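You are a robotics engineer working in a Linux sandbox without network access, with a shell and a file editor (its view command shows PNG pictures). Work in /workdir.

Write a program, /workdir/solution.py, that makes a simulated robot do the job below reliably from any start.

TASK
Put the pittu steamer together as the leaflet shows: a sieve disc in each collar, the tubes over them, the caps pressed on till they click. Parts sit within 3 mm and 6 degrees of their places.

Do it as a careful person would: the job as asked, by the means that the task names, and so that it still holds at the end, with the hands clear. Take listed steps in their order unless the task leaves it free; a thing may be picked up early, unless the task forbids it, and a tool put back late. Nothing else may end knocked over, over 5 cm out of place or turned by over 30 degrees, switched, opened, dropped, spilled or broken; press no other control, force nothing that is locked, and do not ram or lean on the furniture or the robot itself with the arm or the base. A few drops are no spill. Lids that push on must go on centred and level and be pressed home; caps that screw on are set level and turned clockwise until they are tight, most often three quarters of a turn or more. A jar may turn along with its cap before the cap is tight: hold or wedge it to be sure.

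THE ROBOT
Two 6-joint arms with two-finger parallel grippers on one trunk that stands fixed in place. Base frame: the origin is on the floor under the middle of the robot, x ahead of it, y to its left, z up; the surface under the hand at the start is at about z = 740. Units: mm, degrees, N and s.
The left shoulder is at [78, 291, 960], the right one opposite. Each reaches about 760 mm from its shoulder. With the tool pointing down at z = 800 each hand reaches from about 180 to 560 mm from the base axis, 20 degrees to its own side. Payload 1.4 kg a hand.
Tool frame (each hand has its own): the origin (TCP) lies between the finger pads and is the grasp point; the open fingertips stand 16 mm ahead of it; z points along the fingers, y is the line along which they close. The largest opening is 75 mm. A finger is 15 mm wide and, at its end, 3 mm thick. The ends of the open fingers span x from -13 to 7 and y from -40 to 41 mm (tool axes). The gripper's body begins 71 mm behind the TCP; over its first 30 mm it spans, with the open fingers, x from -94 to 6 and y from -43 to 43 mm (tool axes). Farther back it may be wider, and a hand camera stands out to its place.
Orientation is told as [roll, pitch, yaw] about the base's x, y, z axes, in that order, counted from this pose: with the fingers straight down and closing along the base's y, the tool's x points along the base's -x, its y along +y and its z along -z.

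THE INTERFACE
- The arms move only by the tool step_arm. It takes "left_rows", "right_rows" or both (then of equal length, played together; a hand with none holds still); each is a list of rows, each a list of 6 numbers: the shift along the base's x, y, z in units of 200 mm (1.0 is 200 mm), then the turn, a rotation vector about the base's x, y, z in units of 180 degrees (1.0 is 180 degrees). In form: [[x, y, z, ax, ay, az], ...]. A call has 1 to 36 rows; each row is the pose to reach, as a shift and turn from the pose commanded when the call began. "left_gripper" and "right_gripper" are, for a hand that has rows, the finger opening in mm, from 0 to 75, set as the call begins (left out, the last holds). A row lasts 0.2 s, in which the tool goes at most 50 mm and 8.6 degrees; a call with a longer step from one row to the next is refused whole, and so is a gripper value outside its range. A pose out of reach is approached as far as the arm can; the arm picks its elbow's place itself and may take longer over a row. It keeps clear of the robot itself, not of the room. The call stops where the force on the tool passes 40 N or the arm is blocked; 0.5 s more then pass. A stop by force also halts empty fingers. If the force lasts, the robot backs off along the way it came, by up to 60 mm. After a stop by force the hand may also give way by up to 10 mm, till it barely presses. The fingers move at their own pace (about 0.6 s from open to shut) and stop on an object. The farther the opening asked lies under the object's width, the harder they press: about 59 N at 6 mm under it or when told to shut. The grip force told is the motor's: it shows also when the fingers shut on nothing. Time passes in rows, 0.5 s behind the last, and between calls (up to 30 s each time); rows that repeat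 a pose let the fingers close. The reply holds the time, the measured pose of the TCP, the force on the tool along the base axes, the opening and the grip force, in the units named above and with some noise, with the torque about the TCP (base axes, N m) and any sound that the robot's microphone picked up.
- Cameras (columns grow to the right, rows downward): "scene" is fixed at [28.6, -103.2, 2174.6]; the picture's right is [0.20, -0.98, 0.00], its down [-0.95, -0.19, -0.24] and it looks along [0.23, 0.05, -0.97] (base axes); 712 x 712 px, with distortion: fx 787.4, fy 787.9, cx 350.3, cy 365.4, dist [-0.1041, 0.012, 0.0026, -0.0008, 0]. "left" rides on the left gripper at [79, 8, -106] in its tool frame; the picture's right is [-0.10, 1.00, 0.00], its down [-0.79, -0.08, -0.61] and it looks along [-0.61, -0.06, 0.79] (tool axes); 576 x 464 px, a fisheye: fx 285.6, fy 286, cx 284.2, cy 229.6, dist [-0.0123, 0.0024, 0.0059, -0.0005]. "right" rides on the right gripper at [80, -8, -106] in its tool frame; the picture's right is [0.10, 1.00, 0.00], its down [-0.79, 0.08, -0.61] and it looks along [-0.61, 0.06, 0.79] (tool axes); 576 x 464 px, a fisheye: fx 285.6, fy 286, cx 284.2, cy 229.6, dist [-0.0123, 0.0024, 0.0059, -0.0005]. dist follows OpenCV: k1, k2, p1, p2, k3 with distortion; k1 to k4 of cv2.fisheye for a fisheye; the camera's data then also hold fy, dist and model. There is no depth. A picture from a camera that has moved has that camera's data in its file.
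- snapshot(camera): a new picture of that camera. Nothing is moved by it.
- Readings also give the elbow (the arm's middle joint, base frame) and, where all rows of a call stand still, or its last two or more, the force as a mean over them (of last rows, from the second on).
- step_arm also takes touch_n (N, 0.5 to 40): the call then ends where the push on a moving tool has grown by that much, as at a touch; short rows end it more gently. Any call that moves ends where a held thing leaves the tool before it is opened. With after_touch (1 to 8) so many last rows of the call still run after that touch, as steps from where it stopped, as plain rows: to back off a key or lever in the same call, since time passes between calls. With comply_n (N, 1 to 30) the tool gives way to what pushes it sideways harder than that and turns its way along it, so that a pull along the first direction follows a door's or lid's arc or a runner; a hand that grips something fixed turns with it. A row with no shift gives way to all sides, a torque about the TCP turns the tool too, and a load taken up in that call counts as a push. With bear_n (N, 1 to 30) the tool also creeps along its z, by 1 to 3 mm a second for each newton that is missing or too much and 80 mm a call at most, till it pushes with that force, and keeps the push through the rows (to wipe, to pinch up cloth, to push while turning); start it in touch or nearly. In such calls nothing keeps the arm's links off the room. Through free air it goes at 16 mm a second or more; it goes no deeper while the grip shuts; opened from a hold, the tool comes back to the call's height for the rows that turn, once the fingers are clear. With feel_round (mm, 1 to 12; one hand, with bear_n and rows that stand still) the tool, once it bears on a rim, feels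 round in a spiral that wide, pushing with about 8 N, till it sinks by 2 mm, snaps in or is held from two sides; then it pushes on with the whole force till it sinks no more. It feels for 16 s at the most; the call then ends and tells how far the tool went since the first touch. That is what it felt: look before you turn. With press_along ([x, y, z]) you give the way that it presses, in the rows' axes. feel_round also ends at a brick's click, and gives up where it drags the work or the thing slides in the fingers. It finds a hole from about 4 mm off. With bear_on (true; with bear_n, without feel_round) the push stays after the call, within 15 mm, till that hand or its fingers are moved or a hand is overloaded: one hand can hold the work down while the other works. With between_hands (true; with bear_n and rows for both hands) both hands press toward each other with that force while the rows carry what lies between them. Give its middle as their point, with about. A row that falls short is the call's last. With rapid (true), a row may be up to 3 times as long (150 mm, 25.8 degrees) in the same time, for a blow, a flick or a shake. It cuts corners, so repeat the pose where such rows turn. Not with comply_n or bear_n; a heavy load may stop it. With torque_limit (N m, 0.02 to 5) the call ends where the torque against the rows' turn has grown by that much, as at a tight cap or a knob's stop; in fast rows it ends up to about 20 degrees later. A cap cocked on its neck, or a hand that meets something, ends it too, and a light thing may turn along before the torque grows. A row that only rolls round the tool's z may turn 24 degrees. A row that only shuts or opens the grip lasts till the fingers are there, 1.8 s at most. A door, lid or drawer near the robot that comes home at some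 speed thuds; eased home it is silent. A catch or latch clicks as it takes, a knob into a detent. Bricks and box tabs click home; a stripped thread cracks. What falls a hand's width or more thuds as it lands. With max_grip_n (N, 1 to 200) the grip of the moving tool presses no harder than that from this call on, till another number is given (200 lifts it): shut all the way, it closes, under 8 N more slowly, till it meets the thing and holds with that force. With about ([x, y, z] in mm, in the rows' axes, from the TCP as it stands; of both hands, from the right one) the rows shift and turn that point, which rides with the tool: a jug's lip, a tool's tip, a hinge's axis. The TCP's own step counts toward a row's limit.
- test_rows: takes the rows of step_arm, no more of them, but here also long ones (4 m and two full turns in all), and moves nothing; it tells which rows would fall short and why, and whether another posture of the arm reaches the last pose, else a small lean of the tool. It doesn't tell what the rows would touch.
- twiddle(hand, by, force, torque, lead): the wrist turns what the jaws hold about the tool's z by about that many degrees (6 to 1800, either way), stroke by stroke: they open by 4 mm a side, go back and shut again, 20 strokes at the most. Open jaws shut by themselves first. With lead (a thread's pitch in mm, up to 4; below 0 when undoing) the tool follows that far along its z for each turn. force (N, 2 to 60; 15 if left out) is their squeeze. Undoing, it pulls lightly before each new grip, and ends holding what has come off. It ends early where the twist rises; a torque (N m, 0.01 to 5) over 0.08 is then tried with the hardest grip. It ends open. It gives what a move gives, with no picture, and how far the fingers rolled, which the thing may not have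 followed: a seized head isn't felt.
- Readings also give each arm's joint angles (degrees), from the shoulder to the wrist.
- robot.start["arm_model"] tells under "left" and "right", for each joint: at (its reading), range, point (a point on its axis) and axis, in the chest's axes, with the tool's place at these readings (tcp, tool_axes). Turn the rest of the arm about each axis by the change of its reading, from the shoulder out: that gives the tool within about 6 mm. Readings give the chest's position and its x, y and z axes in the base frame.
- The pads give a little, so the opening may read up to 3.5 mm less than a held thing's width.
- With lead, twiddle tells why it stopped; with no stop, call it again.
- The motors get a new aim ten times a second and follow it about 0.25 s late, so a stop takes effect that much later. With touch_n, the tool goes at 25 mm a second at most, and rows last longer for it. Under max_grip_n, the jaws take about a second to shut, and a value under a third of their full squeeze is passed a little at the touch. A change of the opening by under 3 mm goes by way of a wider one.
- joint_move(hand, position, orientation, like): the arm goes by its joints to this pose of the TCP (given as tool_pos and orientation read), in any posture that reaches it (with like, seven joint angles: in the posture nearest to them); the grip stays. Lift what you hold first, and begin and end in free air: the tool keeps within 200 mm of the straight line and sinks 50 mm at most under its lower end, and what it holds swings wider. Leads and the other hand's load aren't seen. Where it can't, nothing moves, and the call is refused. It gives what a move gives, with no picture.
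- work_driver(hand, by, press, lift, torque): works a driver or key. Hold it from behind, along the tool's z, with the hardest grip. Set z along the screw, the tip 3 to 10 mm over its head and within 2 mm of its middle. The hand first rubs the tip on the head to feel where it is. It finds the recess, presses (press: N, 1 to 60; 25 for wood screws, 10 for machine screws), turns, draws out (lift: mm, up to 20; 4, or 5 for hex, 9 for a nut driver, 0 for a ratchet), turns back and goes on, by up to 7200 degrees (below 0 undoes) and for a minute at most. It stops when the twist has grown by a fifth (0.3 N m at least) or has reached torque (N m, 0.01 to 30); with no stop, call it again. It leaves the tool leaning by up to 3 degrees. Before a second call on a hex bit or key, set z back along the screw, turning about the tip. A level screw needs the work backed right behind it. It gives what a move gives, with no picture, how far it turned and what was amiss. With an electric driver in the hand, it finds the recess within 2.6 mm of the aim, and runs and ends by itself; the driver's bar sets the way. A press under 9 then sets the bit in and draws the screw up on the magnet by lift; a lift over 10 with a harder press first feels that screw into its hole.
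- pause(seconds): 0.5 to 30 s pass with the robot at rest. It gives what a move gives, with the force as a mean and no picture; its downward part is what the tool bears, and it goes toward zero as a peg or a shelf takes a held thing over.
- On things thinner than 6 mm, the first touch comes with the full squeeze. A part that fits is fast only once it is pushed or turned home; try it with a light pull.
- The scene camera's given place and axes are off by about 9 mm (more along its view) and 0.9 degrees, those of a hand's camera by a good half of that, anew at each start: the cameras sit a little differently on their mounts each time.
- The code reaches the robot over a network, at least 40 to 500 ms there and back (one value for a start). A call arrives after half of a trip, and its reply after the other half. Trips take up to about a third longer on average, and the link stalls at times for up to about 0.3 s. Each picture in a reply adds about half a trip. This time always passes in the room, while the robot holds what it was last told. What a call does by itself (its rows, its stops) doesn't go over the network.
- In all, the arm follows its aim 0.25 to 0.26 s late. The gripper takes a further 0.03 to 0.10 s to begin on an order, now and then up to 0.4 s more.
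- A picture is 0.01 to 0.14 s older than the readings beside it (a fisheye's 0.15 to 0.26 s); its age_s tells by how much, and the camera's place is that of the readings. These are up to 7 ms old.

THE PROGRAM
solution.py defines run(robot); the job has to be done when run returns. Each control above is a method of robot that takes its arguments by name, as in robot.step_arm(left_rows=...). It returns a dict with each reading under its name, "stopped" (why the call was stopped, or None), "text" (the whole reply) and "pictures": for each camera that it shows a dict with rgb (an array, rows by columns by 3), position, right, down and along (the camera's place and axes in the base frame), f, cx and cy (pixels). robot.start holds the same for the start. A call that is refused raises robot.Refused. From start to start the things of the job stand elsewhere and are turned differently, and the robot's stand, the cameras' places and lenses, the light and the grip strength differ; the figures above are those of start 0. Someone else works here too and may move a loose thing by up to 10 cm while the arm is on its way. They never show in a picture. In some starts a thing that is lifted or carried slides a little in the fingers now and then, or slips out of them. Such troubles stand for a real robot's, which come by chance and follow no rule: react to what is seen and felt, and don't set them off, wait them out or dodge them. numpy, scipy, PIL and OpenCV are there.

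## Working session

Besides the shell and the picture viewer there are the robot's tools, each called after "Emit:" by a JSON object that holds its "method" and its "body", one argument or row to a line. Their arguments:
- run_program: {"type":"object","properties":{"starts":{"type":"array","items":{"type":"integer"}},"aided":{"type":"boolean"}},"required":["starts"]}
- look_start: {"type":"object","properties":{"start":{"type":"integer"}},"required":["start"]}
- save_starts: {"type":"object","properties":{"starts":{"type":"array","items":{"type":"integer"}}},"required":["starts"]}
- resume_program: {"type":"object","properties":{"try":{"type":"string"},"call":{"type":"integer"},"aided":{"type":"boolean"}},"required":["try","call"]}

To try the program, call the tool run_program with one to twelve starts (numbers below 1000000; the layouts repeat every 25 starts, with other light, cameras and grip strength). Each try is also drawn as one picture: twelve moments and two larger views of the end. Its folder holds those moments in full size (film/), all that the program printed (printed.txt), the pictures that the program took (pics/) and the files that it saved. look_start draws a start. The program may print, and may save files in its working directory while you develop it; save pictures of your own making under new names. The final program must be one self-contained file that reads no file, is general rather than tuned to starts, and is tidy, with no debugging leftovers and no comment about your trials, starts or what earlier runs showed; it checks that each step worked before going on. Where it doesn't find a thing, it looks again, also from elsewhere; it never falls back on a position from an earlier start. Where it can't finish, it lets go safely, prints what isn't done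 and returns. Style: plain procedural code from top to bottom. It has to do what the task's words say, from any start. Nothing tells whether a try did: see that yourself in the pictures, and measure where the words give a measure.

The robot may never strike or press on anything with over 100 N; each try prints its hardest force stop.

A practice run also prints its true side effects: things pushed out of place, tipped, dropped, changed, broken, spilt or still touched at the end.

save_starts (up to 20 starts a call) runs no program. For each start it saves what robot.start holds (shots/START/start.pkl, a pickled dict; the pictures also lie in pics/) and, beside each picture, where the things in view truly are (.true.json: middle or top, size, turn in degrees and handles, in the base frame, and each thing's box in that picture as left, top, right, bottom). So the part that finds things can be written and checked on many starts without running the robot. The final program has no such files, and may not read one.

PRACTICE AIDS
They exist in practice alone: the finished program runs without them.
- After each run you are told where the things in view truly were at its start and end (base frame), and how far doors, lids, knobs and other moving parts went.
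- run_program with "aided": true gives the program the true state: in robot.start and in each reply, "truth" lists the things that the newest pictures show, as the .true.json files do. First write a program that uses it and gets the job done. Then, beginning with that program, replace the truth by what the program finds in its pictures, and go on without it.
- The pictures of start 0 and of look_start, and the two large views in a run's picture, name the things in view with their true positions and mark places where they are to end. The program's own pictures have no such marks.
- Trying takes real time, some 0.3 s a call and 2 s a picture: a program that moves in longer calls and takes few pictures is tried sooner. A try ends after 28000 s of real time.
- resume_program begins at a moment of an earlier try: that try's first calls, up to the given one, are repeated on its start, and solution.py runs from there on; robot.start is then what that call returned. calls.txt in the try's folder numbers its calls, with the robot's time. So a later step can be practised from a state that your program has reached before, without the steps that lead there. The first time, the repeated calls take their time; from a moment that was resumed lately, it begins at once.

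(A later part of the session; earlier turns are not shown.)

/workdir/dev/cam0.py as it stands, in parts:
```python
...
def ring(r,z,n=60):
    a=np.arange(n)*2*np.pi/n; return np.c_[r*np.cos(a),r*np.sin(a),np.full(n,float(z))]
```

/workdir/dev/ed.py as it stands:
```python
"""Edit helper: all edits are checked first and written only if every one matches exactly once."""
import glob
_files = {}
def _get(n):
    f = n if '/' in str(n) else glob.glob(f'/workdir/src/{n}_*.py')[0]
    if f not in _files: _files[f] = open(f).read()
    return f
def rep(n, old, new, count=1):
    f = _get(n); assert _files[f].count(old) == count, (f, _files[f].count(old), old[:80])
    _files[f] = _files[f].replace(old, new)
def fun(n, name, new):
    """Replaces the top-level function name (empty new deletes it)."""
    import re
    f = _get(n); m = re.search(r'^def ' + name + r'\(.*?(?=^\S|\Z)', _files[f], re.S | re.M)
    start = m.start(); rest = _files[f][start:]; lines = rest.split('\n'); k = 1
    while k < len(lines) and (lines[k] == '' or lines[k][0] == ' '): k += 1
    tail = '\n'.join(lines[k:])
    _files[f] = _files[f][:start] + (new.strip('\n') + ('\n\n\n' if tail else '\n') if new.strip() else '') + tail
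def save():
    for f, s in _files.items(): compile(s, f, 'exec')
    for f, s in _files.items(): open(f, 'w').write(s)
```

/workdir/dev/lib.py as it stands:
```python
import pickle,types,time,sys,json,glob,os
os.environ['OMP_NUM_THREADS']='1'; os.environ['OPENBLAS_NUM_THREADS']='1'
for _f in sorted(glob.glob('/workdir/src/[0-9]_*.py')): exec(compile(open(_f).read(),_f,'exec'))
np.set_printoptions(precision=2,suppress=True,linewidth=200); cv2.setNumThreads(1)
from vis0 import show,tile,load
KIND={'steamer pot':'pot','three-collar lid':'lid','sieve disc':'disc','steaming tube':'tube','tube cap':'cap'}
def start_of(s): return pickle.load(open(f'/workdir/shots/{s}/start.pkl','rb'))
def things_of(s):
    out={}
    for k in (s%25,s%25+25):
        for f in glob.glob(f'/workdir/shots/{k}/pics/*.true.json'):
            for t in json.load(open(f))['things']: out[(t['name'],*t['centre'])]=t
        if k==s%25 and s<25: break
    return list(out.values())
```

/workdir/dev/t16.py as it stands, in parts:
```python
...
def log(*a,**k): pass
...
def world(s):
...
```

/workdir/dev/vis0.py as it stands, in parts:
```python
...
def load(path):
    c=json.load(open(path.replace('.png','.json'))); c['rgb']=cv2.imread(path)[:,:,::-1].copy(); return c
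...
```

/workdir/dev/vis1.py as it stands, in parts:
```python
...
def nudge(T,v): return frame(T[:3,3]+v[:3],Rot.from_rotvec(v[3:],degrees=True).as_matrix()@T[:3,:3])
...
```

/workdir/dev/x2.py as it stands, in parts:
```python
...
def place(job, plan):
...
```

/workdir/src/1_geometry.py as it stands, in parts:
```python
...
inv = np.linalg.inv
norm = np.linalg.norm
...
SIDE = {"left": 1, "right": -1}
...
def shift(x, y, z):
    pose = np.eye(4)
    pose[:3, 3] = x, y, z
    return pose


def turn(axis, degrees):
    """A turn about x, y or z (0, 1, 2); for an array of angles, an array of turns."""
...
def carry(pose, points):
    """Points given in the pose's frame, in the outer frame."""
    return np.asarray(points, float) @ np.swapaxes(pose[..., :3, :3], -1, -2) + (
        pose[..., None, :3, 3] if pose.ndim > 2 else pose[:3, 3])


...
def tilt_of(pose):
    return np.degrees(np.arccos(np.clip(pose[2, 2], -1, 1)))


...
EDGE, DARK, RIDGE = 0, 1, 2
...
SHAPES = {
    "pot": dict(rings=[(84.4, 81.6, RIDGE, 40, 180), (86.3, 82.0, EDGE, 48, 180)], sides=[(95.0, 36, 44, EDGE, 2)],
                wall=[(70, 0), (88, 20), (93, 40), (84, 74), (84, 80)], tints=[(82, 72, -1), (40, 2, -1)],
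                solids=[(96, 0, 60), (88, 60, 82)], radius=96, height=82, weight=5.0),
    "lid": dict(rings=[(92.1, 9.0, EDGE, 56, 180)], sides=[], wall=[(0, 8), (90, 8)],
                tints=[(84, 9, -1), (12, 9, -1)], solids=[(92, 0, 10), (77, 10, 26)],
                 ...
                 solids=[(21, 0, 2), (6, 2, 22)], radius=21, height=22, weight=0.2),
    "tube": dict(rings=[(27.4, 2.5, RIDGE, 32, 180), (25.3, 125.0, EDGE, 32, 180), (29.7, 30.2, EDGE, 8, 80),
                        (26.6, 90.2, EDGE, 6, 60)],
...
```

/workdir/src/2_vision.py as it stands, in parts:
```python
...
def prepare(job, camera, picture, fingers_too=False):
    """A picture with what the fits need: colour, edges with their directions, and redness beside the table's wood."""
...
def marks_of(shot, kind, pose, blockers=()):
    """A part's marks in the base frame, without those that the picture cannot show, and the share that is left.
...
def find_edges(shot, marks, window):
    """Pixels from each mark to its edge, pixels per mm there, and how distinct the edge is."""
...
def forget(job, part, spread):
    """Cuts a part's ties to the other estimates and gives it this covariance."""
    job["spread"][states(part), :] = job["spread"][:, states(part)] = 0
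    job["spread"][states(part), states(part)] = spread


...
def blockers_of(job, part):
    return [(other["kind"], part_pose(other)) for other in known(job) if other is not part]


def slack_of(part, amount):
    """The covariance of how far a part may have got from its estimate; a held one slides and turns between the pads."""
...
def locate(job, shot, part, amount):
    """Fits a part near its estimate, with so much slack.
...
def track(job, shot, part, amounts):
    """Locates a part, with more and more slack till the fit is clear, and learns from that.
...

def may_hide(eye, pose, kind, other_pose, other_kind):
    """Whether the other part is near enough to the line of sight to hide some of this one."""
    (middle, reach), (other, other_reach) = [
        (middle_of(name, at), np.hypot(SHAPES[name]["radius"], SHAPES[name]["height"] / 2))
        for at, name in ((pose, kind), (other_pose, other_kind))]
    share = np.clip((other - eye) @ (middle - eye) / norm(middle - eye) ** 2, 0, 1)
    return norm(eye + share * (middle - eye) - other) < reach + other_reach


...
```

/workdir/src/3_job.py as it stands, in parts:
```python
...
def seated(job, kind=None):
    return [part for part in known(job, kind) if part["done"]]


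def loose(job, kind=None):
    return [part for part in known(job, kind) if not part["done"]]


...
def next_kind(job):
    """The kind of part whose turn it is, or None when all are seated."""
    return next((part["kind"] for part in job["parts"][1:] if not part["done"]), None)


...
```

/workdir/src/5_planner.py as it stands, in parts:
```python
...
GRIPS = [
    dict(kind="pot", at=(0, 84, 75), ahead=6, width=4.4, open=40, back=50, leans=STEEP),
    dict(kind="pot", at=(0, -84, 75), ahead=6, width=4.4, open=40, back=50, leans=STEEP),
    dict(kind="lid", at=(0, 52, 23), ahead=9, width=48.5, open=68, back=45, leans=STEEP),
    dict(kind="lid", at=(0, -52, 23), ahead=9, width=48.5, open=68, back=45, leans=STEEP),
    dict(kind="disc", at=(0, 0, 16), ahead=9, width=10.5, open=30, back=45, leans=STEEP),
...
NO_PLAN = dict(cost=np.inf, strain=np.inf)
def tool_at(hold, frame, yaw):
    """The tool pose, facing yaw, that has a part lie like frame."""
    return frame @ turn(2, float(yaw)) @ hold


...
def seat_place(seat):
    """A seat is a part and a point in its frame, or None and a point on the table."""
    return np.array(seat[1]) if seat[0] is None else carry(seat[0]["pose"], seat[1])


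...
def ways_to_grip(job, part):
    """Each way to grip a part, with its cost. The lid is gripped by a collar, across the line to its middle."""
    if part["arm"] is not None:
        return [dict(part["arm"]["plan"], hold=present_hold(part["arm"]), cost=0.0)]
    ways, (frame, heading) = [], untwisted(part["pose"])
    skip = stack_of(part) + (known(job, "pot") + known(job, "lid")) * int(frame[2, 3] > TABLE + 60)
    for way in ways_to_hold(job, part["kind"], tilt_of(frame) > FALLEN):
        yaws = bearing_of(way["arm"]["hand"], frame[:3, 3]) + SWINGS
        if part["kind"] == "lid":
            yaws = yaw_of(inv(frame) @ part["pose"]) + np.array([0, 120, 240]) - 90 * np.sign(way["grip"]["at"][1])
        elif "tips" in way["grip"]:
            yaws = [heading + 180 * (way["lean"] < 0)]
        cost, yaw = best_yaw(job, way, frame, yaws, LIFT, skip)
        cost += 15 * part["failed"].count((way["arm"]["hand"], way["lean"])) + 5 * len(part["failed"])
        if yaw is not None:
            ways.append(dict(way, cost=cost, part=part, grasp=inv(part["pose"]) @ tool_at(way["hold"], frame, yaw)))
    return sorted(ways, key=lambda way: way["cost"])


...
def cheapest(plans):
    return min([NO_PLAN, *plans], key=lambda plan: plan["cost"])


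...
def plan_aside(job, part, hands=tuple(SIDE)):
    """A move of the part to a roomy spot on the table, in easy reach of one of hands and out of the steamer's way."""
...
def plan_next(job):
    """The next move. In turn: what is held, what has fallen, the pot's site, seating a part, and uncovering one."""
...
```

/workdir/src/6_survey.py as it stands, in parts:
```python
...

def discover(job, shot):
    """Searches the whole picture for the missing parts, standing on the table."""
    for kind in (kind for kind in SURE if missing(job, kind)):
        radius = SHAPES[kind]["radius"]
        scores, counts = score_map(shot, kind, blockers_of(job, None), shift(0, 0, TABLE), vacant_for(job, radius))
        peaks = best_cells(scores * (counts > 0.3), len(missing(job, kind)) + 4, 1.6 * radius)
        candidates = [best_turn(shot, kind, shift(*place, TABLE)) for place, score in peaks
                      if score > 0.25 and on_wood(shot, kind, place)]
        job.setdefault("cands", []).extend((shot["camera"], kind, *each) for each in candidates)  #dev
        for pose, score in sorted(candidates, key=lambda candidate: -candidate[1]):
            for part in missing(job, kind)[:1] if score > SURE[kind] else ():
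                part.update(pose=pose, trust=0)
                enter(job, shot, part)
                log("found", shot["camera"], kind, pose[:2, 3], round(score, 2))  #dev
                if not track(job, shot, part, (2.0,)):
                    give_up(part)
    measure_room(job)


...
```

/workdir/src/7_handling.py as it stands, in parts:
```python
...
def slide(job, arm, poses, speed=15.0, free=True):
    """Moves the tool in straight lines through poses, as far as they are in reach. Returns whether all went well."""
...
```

View /tmp/a.png

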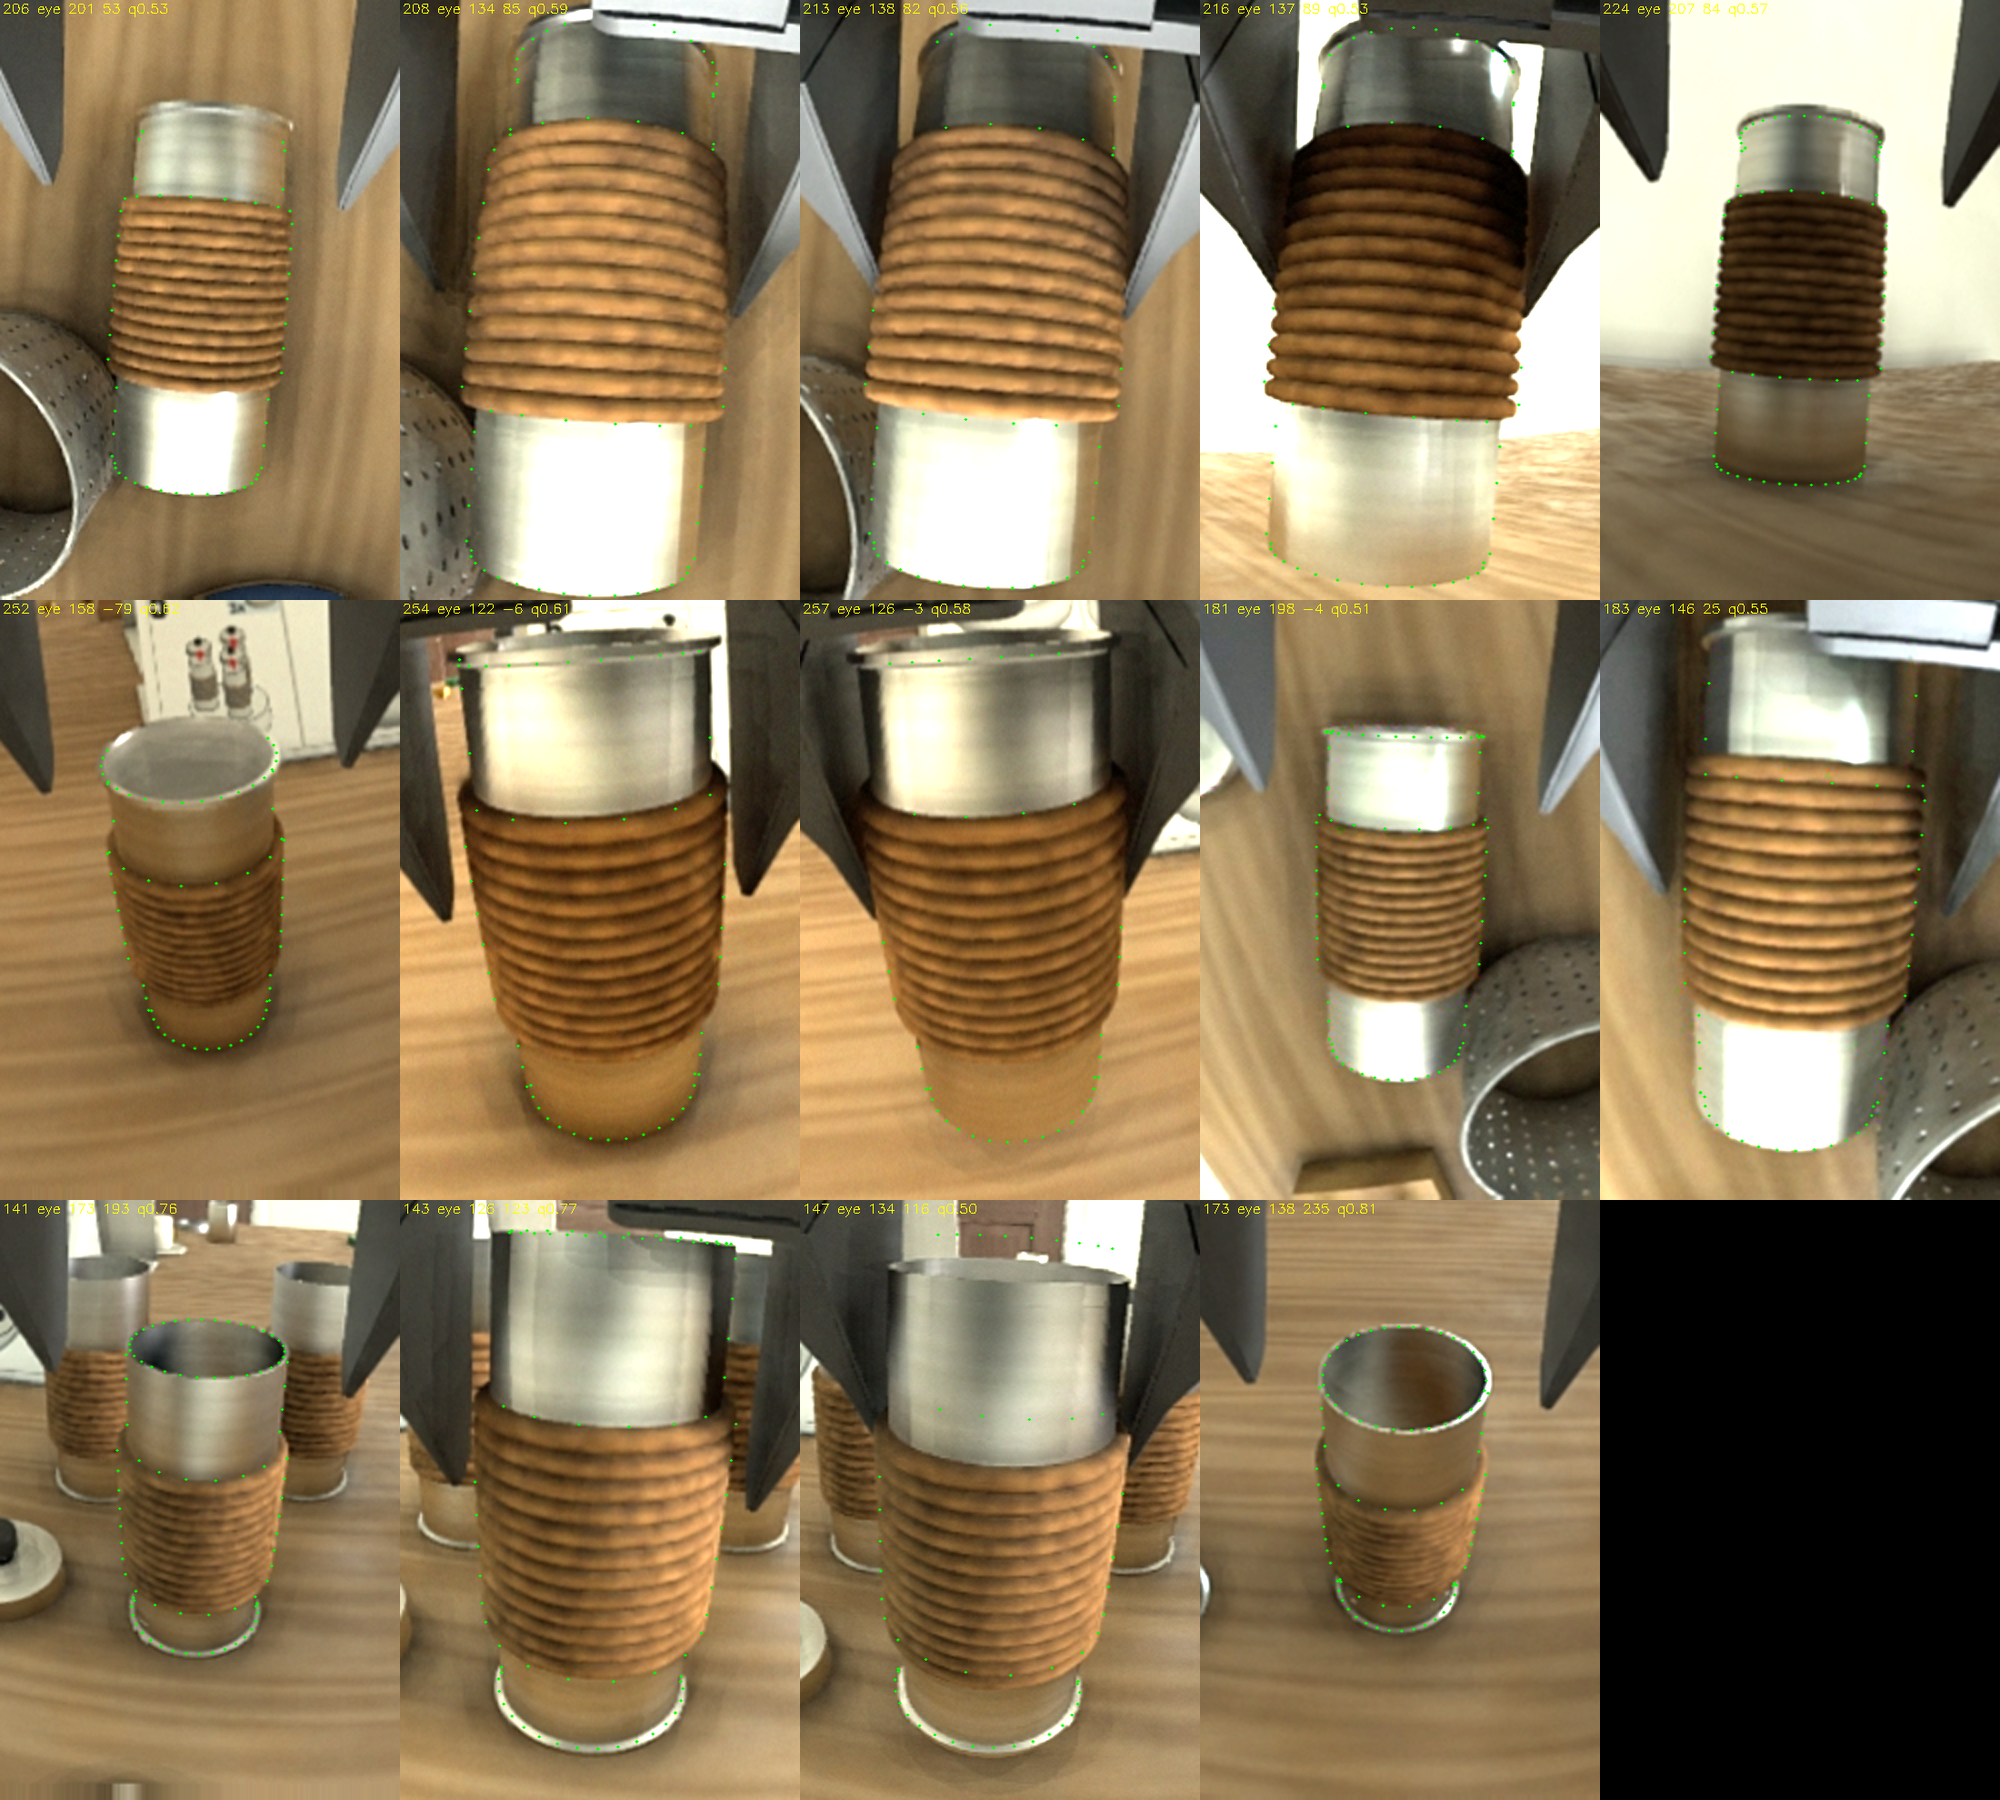

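```bash
cd /workdir/dev; cat > k8.py <<'E'
from st import *
import sys
D=pickle.load(open('/tmp/tubes.pkl','rb'))
FLIP=shift(0,0,125)@turn(1,180.0)
rows=[]
for o in D:
    if o['wrong'] is None: o['wrong']=o['run'].endswith('601') and o['i']<200; o['old']=True
    job,p=o['job'],o['part']; job['random']=np.random.default_rng(0)
    if p['arm']: continue
    shot=prepare(job,o['camera'],dict(o['picture'],rgb=o['rgb']))
    track(job,shot,p,(2.5,10.0))
    res=[]
    for T in (np.eye(4),FLIP):
        fit=locate(job,shot,dict(p,pose=p['pose']@T) if False else (p.update(pose=p['pose']@T) or p),2.5)
        q=p.get('quality') if fit is not None else None
        bead=None
        if fit:
            marks=marks_of(shot,'tube',fit['pose'],blockers_of(job,p))[0]; m=marks[marks[:,6]==RIDGE]
            if len(m)>=5: bead=round(float(np.median(find_edges(shot,m,3)[2])),2),len(m)
        res.append((q and round(q,2),bead))
    p['pose']=p['pose']@FLIP
    eye=carry(inv(p['pose']),shot['pose'][:3,3])
    rows.append((bool(o['wrong']),round(tilt_of(p['pose'])),o['run'],o['i'],round(norm(eye[:2])),round(eye[2]),res))
pr=lambda r: print(*r[:6],*[(a and float(a),b) for a,b in r[6]])
print('wrong'); [pr(r) for r in rows if r[0]]
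print('lying'); [pr(r) for r in rows if not r[0] and r[1]>40]
up=[r for r in rows if not r[0] and r[1]<40]
print('upright',len(up)); [pr(r) for r in sorted(up,key=lambda r:(r[6][0][1] or (-1,))[0])[:25]]
print('by q'); [pr(r) for r in sorted(up,key=lambda r:(r[6][0][0] or 0)-(r[6][1][0] or 0))[:10]]
E
time python k8.py
```

```text
wrong
True 87 029_start42728 206 197 86 (0.4, (0.41, 18)) (0.54, None)
True 89 029_start42728 208 133 45 (0.36, (0.28, 18)) (0.55, (0.15, 15))
True 0 029_start42728 224 209 47 (0.63, None) (0.56, (0.69, 20))
True 0 029_start42728 252 156 209 (0.66, (0.0, 18)) (0.62, (0.85, 20))
True 0 029_start42728 254 124 131 (0.59, (0.0, 18)) (0.61, (0.65, 12))
True 93 023_start601 181 203 124 (0.53, (0.28, 20)) (0.51, (0.65, 20))
True 94 023_start601 183 145 79 (0.25, None) (0.52, None)
lying
False 89 019_start1 52 192 130 (0.65, (0.53, 18)) (0.35, (0.59, 18))
False 89 019_start1 54 136 83 (0.49, (0.0, 18)) (0.52, None)
False 90 019_start10 52 184 124 (0.63, (0.94, 18)) (0.42, None)
False 92 019_start10 54 133 74 (0.44, (0.53, 18)) (0.57, None)
False 89 019_start5 52 84 234 (0.5, (0.87, 12)) (0.49, (0.74, 26))
False 88 019_start5 54 34 190 (0.81, None) (0.66, (0.74, 26))
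False 90 019_start5 234 176 127 (0.67, (0.81, 18)) (0.35, (0.68, 18))
False 91 019_start5 236 123 83 (0.5, (0.73, 18)) (0.52, None)
False 92 023_start601 209 94 -119 (0.34, (0.69, 30)) (0.31, (0.7, 12))
False 88 023_start601 211 49 -65 (0.23, None) (0.44, None)
False 88 023_start601 217 190 149 (0.53, (0.73, 18)) (0.26, None)
False 88 023_start601 219 121 153 (0.69, (0.06, 9)) (0.46, (0.01, 18))
False 89 023_start601 232 192 153 (0.65, (0.66, 15)) (0.38, (0.11, 18))
False 91 023_start601 236 205 72 (0.44, (0.49, 20)) (0.3, None)
False 96 023_start601 238 143 30 (0.5, None) (0.44, (0.37, 18))
False 89 024_start620 218 87 251 (0.25, None) (0.13, None)
False 89 024_start620 220 35 207 (0.1, None) (0.08, None)
upright 185
False 0 028_start7014 218 176 80 (0.62, None) (0.48, None)
False 0 028_start7014 220 120 61 (0.71, None) (0.39, (0.73, 18))
False 0 028_start7014 234 176 75 (0.69, None) (0.4, (0.85, 18))
False 0 029_start431847 227 175 44 (0.64, None) (0.38, (0.39, 18))
False 0 029_start431847 243 172 43 (0.56, None) (0.51, (0.71, 18))
False 0 029_start86732 198 177 51 (0.61, None) (0.29, None)
False 0 029_start86732 200 120 41 (0.67, None) (0.38, (0.77, 18))
False 0 029_start86732 213 179 42 (0.57, None) (0.4, (0.25, 18))
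False 0 029_start31401 147 133 237 (0.59, (0.66, 16)) (0.56, (0.92, 22))
False 0 029_start97009 188 128 109 (0.65, (0.67, 18)) (0.59, None)
False 0 029_start431847 229 117 33 (0.71, (0.68, 11)) (0.45, (0.39, 18))
False 0 029_start31401 171 133 238 (0.64, (0.69, 16)) (0.52, (0.72, 22))
False 0 028_start3002 197 130 91 (0.67, (0.71, 10)) (0.42, (0.03, 18))
False 0 029_start31401 173 107 156 (0.75, (0.74, 16)) (0.52, (0.82, 13))
False 0 029_start31401 196 127 113 (0.55, (0.75, 18)) (0.57, None)
False 0 028_start12024 219 131 86 (0.64, (0.8, 15)) (0.45, (0.7, 14))
False 0 023_start601 252 212 67 (0.32, (0.8, 20)) (0.28, None)
False 0 028_start2019 195 133 125 (0.8, (0.81, 18)) (0.47, None)
False 0 028_start3002 145 115 135 (0.71, (0.81, 18)) (0.45, (0.11, 13))
False 0 029_start431847 205 131 115 (0.69, (0.81, 18)) (0.57, None)
False 0 029_start97009 232 122 123 (0.73, (0.81, 18)) (0.47, None)
False 0 028_start10021 216 127 56 (0.65, (0.82, 6)) (0.4, (0.83, 18))
False 0 028_start2019 216 139 110 (0.59, (0.82, 18)) (0.48, None)
False 0 029_start31401 149 108 156 (0.71, (0.82, 16)) (0.46, (0.05, 13))
False 0 029_start431847 183 130 115 (0.69, (0.82, 18)) (0.55, None)
by q
False 0 024_start620 233 94 252 (0.51, (0.97, 14)) (0.56, (1.0, 28))
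False 0 029_start31401 196 127 113 (0.55, (0.75, 18)) (0.57, None)
False 0 029_start31401 147 133 237 (0.59, (0.66, 16)) (0.56, (0.92, 22))
False 0 028_start1017 174 136 106 (0.67, (0.9, 18)) (0.64, None)
False 0 023_start601 252 212 67 (0.32, (0.8, 20)) (0.28, None)
False 0 028_start8015 215 124 106 (0.64, (0.91, 18)) (0.59, None)
False 0 029_start431847 243 172 43 (0.56, None) (0.51, (0.71, 18))
False 0 029_start320666 205 129 231 (0.68, (0.97, 16)) (0.62, (0.98, 22))
False 0 029_start97009 188 128 109 (0.65, (0.67, 18)) (0.59, None)
False 0 029_start64155 222 136 113 (0.7, (0.92, 18)) (0.63, None)
real	0m37.738s
user	0m34.590s
sys	0m0.690s
```

```bash
cd /workdir/dev; cat t16.py; head -50 t17.py t18.py t19.py | cut -c1-220; sed -n 40,80p x6.py; cp -r ../src ../src_v7
```

```text
"""Offline planner simulation. Args: seeds (layout = seed % 25; seed >= 25 adds random moves of parts)."""
from lib import *
import lib
def log(*a,**k): pass
lib.log=log
def world(s):
    class R: pass
    r=R(); r.start=start_of(s); job=begin(r); P=cell_places(); clutter=np.zeros(AREA_CELLS,bool); xs=[]
    for t in things_of(s):
        if t['name'] in KIND:
            p=[p for p in job['parts'] if p['kind']==KIND[t['name']] and p['pose'] is None]
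            if p: p[0].update(pose=shift(*t['centre'][:2],TABLE)@turn(2,t['yaw']+90.),trust=2); xs.append(t['centre'][0]-t['size'][0]/2)
    maps=[f for f in sorted(glob.glob('/workdir/runs/0*_start*/maps.npz')) if int(f.split('start')[1].split('/')[0])%25==s and 'clutter' in np.load(f) and '018_start203' not in f]
    maps+=glob.glob(f'/tmp/newmap{s}.npz')
    if maps:
        m=np.load(maps[-1]); c=m['clutter']; b=ndimage.label(ndimage.binary_dilation(c,iterations=4))[0]*c
        job['clutter']=ndimage.binary_fill_holes(c&(np.bincount(b.ravel())[b]>160)); job['inside']=m['inside']; measure_room(job)
    else:
        pot=known(job,'pot')[0]['pose'][:2,3]
        far=max([p['pose'][0,3]+SHAPES[p['kind']]['radius'] for p in known(job) if abs(p["pose"][1,3]-pot[1])<200+SHAPES[p["kind"]]["radius"]])
        clutter|=(P[...,0]>far+35)&(abs(P[...,1]-pot[1])<200); clutter|=(P[...,1]<-590)|(P[...,1]>560)
        job['clutter']=clutter; job['inside']=P[...,0]-(min(xs)-15); measure_room(job)
    for arm in job['arms'].values(): arm['read']=REST.copy()
    return job
def disturb(job,part,rng,lo,hi):
    for _ in range(200):
        a=rng.uniform(0,6.283); p=part['pose'][:2,3]+rng.uniform(lo,hi)*np.array([np.cos(a),np.sin(a)]); r=SHAPES[part['kind']]['radius']
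        if on_map(job['floor'],p)>r+8 and all(gap_beside(o,p,r)>8 for o in known(job) if o is not part) and min(norm(p-nominal_base(h)[:2,3]) for h in SIDE)<735:
            part['pose']=shift(*p,TABLE)@turn(2,yaw_of(part['pose'])+rng.uniform(-30,30)); return True
def sim(seed):
    s=seed%25; rng=np.random.default_rng(seed); job=world(s); out=[f"{seed}: pot {known(job,'pot')[0]['pose'][:2,3].round()} n={len(known(job))}"]; t=time.time()
    when=set(rng.integers(0,12,3)) if seed>=25 else ()
    if seed>=25:
        for arm in job['arms'].values(): arm['error'][:6]+=rng.normal(size=6)*ARM_SPREAD[:6]
        for p in known(job): disturb(job,p,rng,0,6)
    for n in range(30):
        kind=next_kind(job)
        if kind is None or not loose(job,kind): break
        for lee in (0,9,18):
            job["leeway"]=lee; p=plan_next(job)
            if p is not NO_PLAN: break
        if lee: out.append(f"LEEWAY{lee}")
        if p['cost']==np.inf: out.append('STUCK '+kind+str([(q['pose'][:2,3].round(),[(w['arm']['hand'][0],w['lean'],round(w['cost'],0) if w['cost']<1e9 else None) for w in ways_to_grip(job,q)[:4]]) for q in loose(job,kind)])); pickle.dump({k:v for k,v in job.items() if k!='robot'},open(f'/tmp/stuck{seed}.pkl','wb')); break
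        part=p['part']; place=seat_place(p['seat'])
        if n in when and disturb(job,part,rng,55,100): out.append('MOVED'); continue
        q=joints_for(p['arm'],tool_at(p['hold'],shift(*place),p['yaw']))
        out.append(f"{part['kind']}{'' if p['seat'][0] is not None else '>%d,%d'%tuple(place[:2])} {p['arm']['hand'][0]}{p['lean']} {p['cost']-p['strain']:.0f}+{p['strain']:.0f}"+(f" J{q[2]:.0f}" if q[2]<60 else ''))
        part['pose']=tool_at(p['hold'],shift(*place),p['yaw'])@inv(p['grasp'])
        part['seat']=p['seat'] if p['seat'][0] is not None else None; part['moves']+=1; part['done']=part['seat'] is not None
    print(' | '.join(out),f'N={len(out)-1-out.count("MOVED")} {time.time()-t:.0f}s',flush=True)
if __name__=='__main__':
    from multiprocessing import Pool
    A=[int(a) for a in sys.argv[1:]]
    Pool(2).map(sim,range(*A) if len(A)==2 else A or range(25),1)
==> t17.py <==
from lib import *
import lib
lib.log=lambda *a,**k: None
job=pickle.load(open(f'/tmp/stuck{sys.argv[1]}.pkl','rb')); kind=next_kind(job)
for part in loose(job,kind):
    print(part['pose'][:3,3], 'room',on_map(job['room'],part['pose'][:3,3]))
    for way in ways_to_hold(job,kind):
        arm=way['arm']; b=bearing_of(arm['hand'],part['pose'][:3,3]); o=[]
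        for yaw in b+SWINGS:
            pose=tool_at(way['hold'],untwisted(part['pose'])[0],yaw); g=way['grip']
            Q=[joints_for(arm,p) for p in (pose,shift(0,0,LIFT)@pose,pose@shift(0,0,-g['back']/2),pose@shift(0,0,-g['back']))]
            if all(q is not None for q in Q):
                c,r=body_balls(arm,np.array(Q),g['open']); gm=on_map(job['room'],c)-r
                o.append((round(yaw-b),round(clearance(job,arm,np.array(Q[:2]),g['open'],None,[part]).min()),round(gm.min()),int(gm.min(0).argmin()),round(Q[0][2])))
        if o: print(arm['hand'],way['lean'],o)
im=np.dstack([job['clutter']*255]*3).astype(np.uint8); im=cv2.resize(im,None,fx=3,fy=3,interpolation=0)
for p in known(job):
    c=(p['pose'][:2,3]-AREA_CORNER)/CELL*3; cv2.circle(im,(int(c[1]),int(c[0])),int(SHAPES[p['kind']]['radius']*3/4),(0,255,255),1)
cv2.imwrite('../view/a.png',im[::-1,::-1])

==> t18.py <==
from lib import *
import lib, itertools
lib.log=lambda *a,**k: None
class R: pass
r=R(); r.start=start_of(0); job=begin(r); arm=job['arms']['right']; pic=r.start['pictures']['right']
shot=prepare(job,'right',pic); job['arms']['left']['read']=REST.copy()
P=np.array([(x,y,750) for x in range(240,800,20) for y in range(-580,0,20) if np.hypot(x-60,y+300)<740])
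def cover(view):
    pose=view_pose('right',view); q=joints_for(arm,pose)
    if q is None: return None
    spare=np.minimum(q-JOINT_LOW,JOINT_HIGH-q).min()
    shot['pose']=pose@nudge(arm['mount'],arm['error'][MOUNT])
    ok=np.all([sample(shot['mask'],pixels(shot,P+d))>0.99 for d in ((25,0,0),(-25,0,0),(0,25,0),(0,-25,0))],0)
    c,rr=body_balls(arm,q[None],75); 
    return ok,spare,(-c[0,:,1]+rr).max(),(c[0,:,2]-rr).min(),q
base=np.sum([cover(v)[0] for v in VIEWS],0)
for v in VIEWS: print(v,cover(v)[1:])
def pr(c):
    G={(p[0],p[1]):k for p,k in zip(P,c)}
    for x in range(780,220,-40): print(x,''.join(str(G.get((x,y),' ')) for y in range(-20,-600,-20)))
pr(base); out=[]
for v in itertools.product(itertools.product((260,290,320,350),(280,310,340),(950,980,1010)),(-10,5,20,35),(-15,-8,0,8)):
    c=cover(v)
    if c and c[1]>6 and c[2]<420: out.append(((c[0]&(base==0)).sum()+0.2*(c[0]&(base==1)).sum(),v,*c[1:]))
for o in sorted(out,key=lambda o:-o[0])[:8]: print(o)
pr(base+cover(max(out,key=lambda o:o[0])[1])[0])

==> t19.py <==
from st import *
s=[s for s in states_of('021_start316') if s['i']==179][0]; job=s['job']; job['ignored']=[]; arm=job['arms']['left']
q=true_joints(arm); print(q,tool_pose(arm)[:3,3], arm['opening'])
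for name,j in (('now',q),('rest',REST)):
    c,r=body_balls(arm,j[None],75); print(name,clearance(job,arm,j[None],75),(on_map(job['room'],c)-r).min(),[(p['kind'],round((gaps_to(p,c)-r).min(),1)) for p in known(job) if (gaps_to(p,c)-r).min()<40])
print(joints_for(arm,tool_pose(arm,REST)), arm['error'][JOINTS])
        if plan is NO_PLAN or plan["part"] is not part: break
        if not ((plan["arm"]["held"] is part or pick(job, plan)) and place(job, plan)):
            log("FAILED", part["kind"]); part["failed"].append((plan["arm"]["hand"], plan["lean"]))
    part.update(moves=0, failed=[])
    log("RECOVERED", part["kind"], n, [(t["centre"], t["tilt"]) for t in truths(job, part["kind"]) if t["tilt"] > 3])
def assemble(job):
    rng = np.random.default_rng(int(abs(job["robot"].start["left_tool_pos"][0]) * 10))
    for kind in ("tube", "cap", "disc", "tube"):
        part = knock(job, rng, kind)
        if part: recover(job, part)
```

```bash
cd /workdir/dev; cat > /tmp/p1.py <<'E'
from ed import *
rep(1,'''rings=[(27.4, 2.5, RIDGE, 32, 180), (25.3''','''rings=[(27.4, 2.5, RIDGE, 28, 157.5), (25.3''')
rep(2,'''def may_hide(eye''','''def swap_ends(job, shot, tube):
    """Turns a tube's estimate end for end where the picture shows it the other way round. Returns whether it did.

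    The bead at the foot of a standing tube shows as a bright ring. A lying tube is fitted both ways.
    """
    believed = tube["pose"]
    swapped = believed @ shift(0, 0, SHAPES["tube"]["height"]) @ turn(1, 180.0)
    if abs(believed[2, 2]) > 0.9:
        upright = believed[2, 2] > 0
        marks = marks_of(shot, "tube", believed if upright else swapped, blockers_of(job, tube))[0]
        bead = marks[marks[:, 6] == RIDGE]
        wrong = len(bead) >= 8 and (np.median(find_edges(shot, bead, 3)[2]) > 0.3) != upright
        log("  ends", upright, len(bead), len(bead) and np.median(find_edges(shot, bead, 3)[2]), wrong)  #dev
    else:
        qualities = []
        for tube["pose"] in (believed, swapped):
            fit = locate(job, shot, tube, 2.5)
            qualities.append(fit["quality"] if fit else 0.0)
        wrong = qualities[1] > qualities[0] + 0.05
        log("  ends", qualities, wrong)  #dev
    tube["pose"] = swapped if wrong else believed
    if wrong:
        tube["trust"] = 2
        forget(job, tube, slack_of(tube, 2.0) + np.eye(6) * 0.05**2)
    return wrong


def may_hide(eye''')
rep(2,'''        for tube["pose"] in (believed, swapped):
''','''        for pose in (believed, swapped):
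            tube["pose"] = pose
''')
rep(5,'''            yaws = [heading + 180 * (way["lean"] < 0)]
''','''            yaws = np.arange(0, 360, 15) if tilt_of(frame) > 170 else [heading + 180 * (way["lean"] < 0)]
''')
rep(7,'''        discover(job, shot)
        return False
    if slide(''','''        discover(job, shot)
        return False
    if part["kind"] == "tube" and part["hunts"] and part["seat"] is None and swap_ends(job, shot, part):
        return False
    if slide(''')
save()
E
PYTHONPATH=. python /tmp/p1.py && python k8.py | head -50
cat > k9.py <<'E'
from t16 import *
FLIP=shift(0,0,125)@turn(1,180.0)
def sim2(seed):
    s=seed%25; rng=np.random.default_rng(seed); job=world(s); out=[f"{seed}:"]; t=time.time(); flipped=None; when=rng.integers(0,3)
    for n in range(30):
        kind=next_kind(job)
        if kind in(None,'cap'): break
        if kind=='tube' and flipped is None and len(seated(job,'tube'))==when:
            p=cheapest(plan_aside(job,q,[rng.choice(list(SIDE))]) for q in loose(job,'tube'))
            flipped=loose(job,'tube')[0] if p is NO_PLAN else p['part']
            if p is not NO_PLAN: flipped['pose']=shift(*seat_place(p['seat']))
            flipped['pose']=nudge(flipped['pose'],np.r_[0,0,0,rng.normal(size=3)*.3])@FLIP; flipped['moves']+=1; flipped['failed']+=[('left',1)]*3; out.append(f"FLIP {flipped['pose'][:2,3].round()}")
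        for lee in (0,9,18):
            job["leeway"]=lee; p=plan_next(job)
            if p is not NO_PLAN: break
        if p['cost']==np.inf: out.append('STUCK'); break
        part=p['part']; place=seat_place(p['seat'])
        if part is flipped: out.append(f"{'seat' if p['seat'][0] is not None else '>%d,%d'%tuple(place[:2])} {p['arm']['hand'][0]}{p['lean']}/{p['tip']:.0f} {p['cost']-p['strain']:.0f}+{p['strain']:.0f}")
        part['pose']=tool_at(p['release']@p['hold'],shift(*place),p['yaw'])@inv(p['grasp'])
        part['seat']=p['seat'] if p['seat'][0] is not None else None; part['moves']+=1; part['done']=part['seat'] is not None
    print(' | '.join(out),f'{time.time()-t:.0f}s',flush=True)
if __name__=='__main__':
    from multiprocessing import Pool
    Pool(2).map(sim2,range(int(sys.argv[1]),int(sys.argv[2])),1)
E
timeout 400 python k9.py 0 16
```

```text
wrong
True 87 029_start42728 206 197 86 (0.4, (0.41, 18)) (0.49, (0.55, 20))
True 89 029_start42728 208 133 45 (0.36, (0.28, 18)) (0.55, (0.15, 15))
True 0 029_start42728 224 207 48 (0.43, (0.07, 20)) (0.56, (0.68, 20))
True 0 029_start42728 252 156 209 (0.66, (0.0, 18)) (0.62, (0.85, 20))
True 0 029_start42728 254 124 131 (0.59, (0.0, 18)) (0.61, (0.65, 12))
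True 93 023_start601 181 203 124 (0.53, (0.28, 20)) (0.51, (0.65, 20))
True 94 023_start601 183 145 79 (0.25, None) (0.39, (0.01, 18))
lying
False 89 019_start1 52 192 130 (0.65, (0.53, 18)) (0.36, (0.7, 18))
False 89 019_start1 54 136 83 (0.49, (0.0, 18)) (0.44, (0.07, 16))
False 90 019_start10 52 184 124 (0.63, (0.94, 18)) (0.38, (0.6, 18))
False 92 019_start10 54 133 74 (0.44, (0.53, 18)) (0.29, None)
False 89 019_start5 52 84 234 (0.5, (0.87, 12)) (0.49, (0.74, 26))
False 88 019_start5 54 34 190 (0.81, None) (0.71, (0.79, 23))
False 90 019_start5 234 176 127 (0.67, (0.81, 18)) (0.35, (0.68, 18))
False 91 019_start5 236 123 83 (0.5, (0.73, 18)) (0.36, (0.0, 18))
False 92 023_start601 209 95 -119 (0.33, (0.68, 28)) (0.31, (0.71, 12))
False 88 023_start601 211 49 -65 (0.23, None) (0.44, None)
False 88 023_start601 217 190 149 (0.53, (0.73, 18)) (0.3, None)
False 88 023_start601 219 121 153 (0.69, (0.06, 9)) (0.46, (0.01, 18))
False 89 023_start601 232 192 153 (0.65, (0.66, 15)) (0.38, (0.11, 18))
False 91 023_start601 236 205 72 (0.44, (0.49, 20)) (0.34, (0.34, 20))
False 95 023_start601 238 146 33 (0.35, (0.69, 18)) (0.39, (0.03, 18))
False 89 024_start620 218 87 251 (0.25, None) (0.12, None)
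False 89 024_start620 220 35 207 (0.1, None) (0.07, None)
upright 185
False 0 028_start7014 218 176 80 (0.62, None) (0.24, None)
False 0 028_start7014 220 120 61 (0.71, None) (0.39, (0.73, 18))
False 0 028_start7014 234 176 75 (0.69, None) (0.4, (0.85, 18))
False 0 029_start86732 198 177 51 (0.61, None) (0.29, None)
False 0 029_start86732 200 120 41 (0.67, None) (0.38, (0.77, 18))
False 0 029_start86732 213 179 41 (0.57, None) (0.4, (0.25, 18))
False 0 029_start31401 147 133 237 (0.59, (0.66, 16)) (0.56, (0.92, 22))
False 0 029_start97009 188 128 109 (0.65, (0.67, 18)) (0.39, (0.16, 11))
False 0 029_start431847 229 117 33 (0.71, (0.68, 11)) (0.45, (0.39, 18))
False 0 029_start31401 171 133 238 (0.64, (0.69, 16)) (0.52, (0.72, 22))
False 0 028_start3002 197 130 91 (0.67, (0.71, 10)) (0.42, (0.03, 18))
False 0 029_start31401 173 107 156 (0.75, (0.74, 16)) (0.52, (0.82, 13))
False 0 029_start31401 196 127 113 (0.55, (0.75, 18)) (0.37, (0.0, 13))
False 0 028_start12024 219 131 86 (0.64, (0.8, 15)) (0.45, (0.7, 14))
False 0 023_start601 252 212 67 (0.32, (0.8, 20)) (0.26, None)
False 0 028_start2019 195 133 125 (0.8, (0.81, 18)) (0.47, (0.95, 13))
False 0 028_start3002 145 115 135 (0.71, (0.81, 18)) (0.45, (0.11, 13))
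False 0 029_start431847 205 131 115 (0.69, (0.81, 18)) (0.4, (0.09, 13))
False 0 029_start97009 232 122 123 (0.73, (0.81, 18)) (0.51, (0.98, 13))
False 0 028_start10021 216 127 56 (0.65, (0.82, 6)) (0.4, (0.83, 18))
False 0 028_start2019 216 139 110 (0.59, (0.82, 18)) (0.37, (0.01, 14))
False 0 029_start31401 149 108 156 (0.71, (0.82, 16)) (0.46, (0.05, 13))
False 0 029_start431847 183 130 115 (0.69, (0.82, 18)) (0.4, (0.18, 12))
0: | FLIP [ 490. -290.] | STUCK 8s
2: | FLIP [490. 210.] | >490,330 l125/90 79+127 | >450,490 l50/0 54+9 | seat l26/0 26+13 8s
3: | FLIP [430. 252.] | >490,350 l125/90 61+127 | >430,490 l50/0 52+9 | seat l26/0 26+13 9s
1: | FLIP [ 449. -290.] | >490,-430 r125/90 102+128 | >450,-270 r100/90 63+118 | >490,-430 r100/90 60+120 | >450,-270 r100/90 63+118 | >490,-430 r100/90 60+120 | >450,-270 r100/90 63+118 | >490,-430 r100/90 60+120 | >450,-270 r100/90 63+118 | >490,-430 r100/90 60+120 | >450,-270 r100/90 63+118 | >490,-430 r100/90 60+120 | >450,-270 r100/90 63+118 | >490,-430 r100/90 60+120 | >450,-270 r100/90 63+118 | >490,-430 r100/90 60+120 | >450,-270 r100/90 63+118 | >490,-430 r100/90 60+120 | >450,-270 r100/90 63+118 | >490,-430 r100/90 60+120 | >450,-270 r100/90 63+118 | >490,-430 r100/90 60+120 | >450,-270 r100/90 63+118 | >490,-430 r100/90 60+120 | >450,-270 r100/90 63+118 30s
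4: | FLIP [ 451. -290.] | >370,-370 r125/90 106+161 | >530,-310 r65/0 49+18 | seat r26/0 26+14 10s
5: | FLIP [ 490. -309.] | STUCK 8s
6: | FLIP [ 510. -268.] | STUCK 7s
7: | FLIP [ 490. -310.] | >450,-410 r125/90 100+128 | >470,-250 r50/0 63+9 | seat r33/0 30+12 9s
8: | FLIP [489. 211.] | >490,330 l125/90 80+127 | >450,490 l50/0 53+9 | seat l18/0 21+20 10s
9: | FLIP [ 410. -549.] | >410,-390 r125/90 72+133 | >410,-550 r50/0 53+9 | seat r26/0 26+11 8s
10: | FLIP [ 429. -290.] | >370,-370 r125/90 90+161 | >490,210 r65/0 56+16 | seat l26/0 26+19 13s
11: | FLIP [490. 289.] | >470,430 l125/90 64+127 | >490,270 l50/0 52+9 | seat l26/0 26+13 10s
13: | FLIP [ 491. -288.] | STUCK 5s
12: | FLIP [ 310. -650.] | STUCK 7s
15: | FLIP [ 549. -251.] | STUCK 7s
14: | FLIP [488. 211.] | >490,330 l125/90 91+127 | >470,490 l50/0 70+9 | seat l33/0 77+10 16s
```

```bash
cd /workdir/dev; cat > k10.py <<'E'
from t16 import *
import copy
FLIP=shift(0,0,125)@turn(1,180.0)
def make(seed):
    s=seed%25; rng=np.random.default_rng(seed); job=world(s); when=rng.integers(0,3)
    for n in range(30):
        kind=next_kind(job)
        if kind=='tube' and len(seated(job,'tube'))==when:
            p=cheapest(plan_aside(job,q,[rng.choice(list(SIDE))]) for q in loose(job,'tube'))
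            f=loose(job,'tube')[0] if p is NO_PLAN else p['part']
            if p is not NO_PLAN: f['pose']=shift(*seat_place(p['seat']))
            f['pose']=nudge(f['pose'],np.r_[0,0,0,rng.normal(size=3)*.3])@FLIP; f['moves']+=1; f['failed']+=[('left',1)]*3
            job.pop('robot'); pickle.dump((job,f),open(f'/tmp/flip{seed}.pkl','wb')); return
        for lee in (0,9,18):
            job["leeway"]=lee; p=plan_next(job)
            if p is not NO_PLAN: break
        if p is NO_PLAN: return
        part=p['part']; place=seat_place(p['seat'])
        part['pose']=tool_at(p['release']@p['hold'],shift(*place),p['yaw'])@inv(p['grasp'])
        part['seat']=p['seat'] if p['seat'][0] is not None else None; part['moves']+=1; part['done']=part['seat'] is not None
def opts(seed):
    if not os.path.exists(f'/tmp/flip{seed}.pkl'): make(seed)
    job,f=pickle.load(open(f'/tmp/flip{seed}.pkl','rb')); job['leeway']=0; keep=list(GRIPS); out=[]
    for at,w,back in ((50,59,80),):
      for lean,tip in [(l,t) for l in (110,125,140,155,170,-170,-155,-140,-125,-110) for t in (90,-90) if abs((l-t+180)%360-180)<=80]:
        GRIPS[:]=[dict(kind='tube',at=(0,0,at),ahead=3,width=w,open=75,back=back,leans=(lean,),tips=(tip,))]
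        p=plan_aside(job,f); out.append(f"{p['cost']-0.6*abs(lean-20):5.0f}")
    GRIPS[:]=keep
    print(f'{seed:3d}',f['pose'][:2,3].round(),*out,flush=True)
if __name__=='__main__':
    from multiprocessing import Pool
    print([(l,t) for l in (110,125,140,155,170,-170,-155,-140,-125,-110) for t in (90,-90) if abs((l-t+180)%360-180)<=80])
    Pool(2).map(opts,range(25),1)
E
time timeout 500 python k10.py
```

```text
[(110, 90), (125, 90), (140, 90), (155, 90), (170, 90), (-170, -90), (-155, -90), (-140, -90), (-125, -90), (-110, -90)]
  0 [ 490. -290.]   inf   inf   inf   inf   inf   inf   inf   inf   156   144
  1 [ 449. -290.]   inf   154   inf   inf   inf   inf   inf   157   125   133
  2 [490. 210.]   151   149   inf   inf   inf   inf   inf   149   121   121
  3 [430. 252.]   136   130   inf   inf   inf   inf   inf   169   134   129
  4 [ 451. -290.]   inf   inf   inf   inf   inf   inf   inf   161   148   129
  5 [ 490. -309.]   inf   inf   inf   inf   inf   inf   inf   169   153   150
  6 [ 510. -268.]   inf   inf   inf   inf   inf   inf   inf   inf   187   143
  7 [ 490. -310.]   172   173   inf   inf   inf   inf   inf   170   145   147
  8 [489. 211.]   154   149   inf   inf   inf   inf   inf   158   123   118
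  9 [ 410. -549.]   inf   inf   inf   inf   inf   inf   inf   187   147   142
 10 [ 429. -290.]   inf   inf   inf   inf   inf   inf   inf   174   145   124
 11 [490. 289.]   144   134   inf   inf   inf   inf   inf   162   134   135
 12 [ 310. -650.]   inf   inf   inf   inf   inf   inf   inf   169   141   140
 13 [ 491. -288.]   inf   inf   inf   inf   inf   inf   inf   177   141   148
 14 [488. 211.]   181   158   inf   inf   inf   inf   inf   172   142   136
 15 [ 549. -251.]   inf   inf   inf   inf   inf   inf   inf   160   134   132
 16 [ 471. -431.]   160   171   inf   inf   inf   inf   inf   inf   148   127
 17 [ 410. -530.]   inf   167   inf   inf   inf   inf   inf   177   143   138
 18 [490. 251.]   inf   inf   inf   inf   inf   inf   inf   181   158   121
 19 [450. 130.]   170   151   inf   inf   inf   inf   inf   154   127   118
 20 [491. 209.]   160   160   inf   inf   inf   inf   inf   158   128   126
 21 [ 491. -349.]   inf   inf   inf   inf   inf   inf   inf   167   142   137
 22 [489. 291.]   inf   inf   inf   inf   inf   inf   inf   173   148   149
 23 [ 508. -250.]   inf   inf   inf   inf   inf   inf   inf   inf   155   142
 24 [ 470. -429.]   inf   182   inf   inf   inf   inf   inf   183   150   157
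real	1m37.718s
user	2m20.514s
sys	0m0.942s
```

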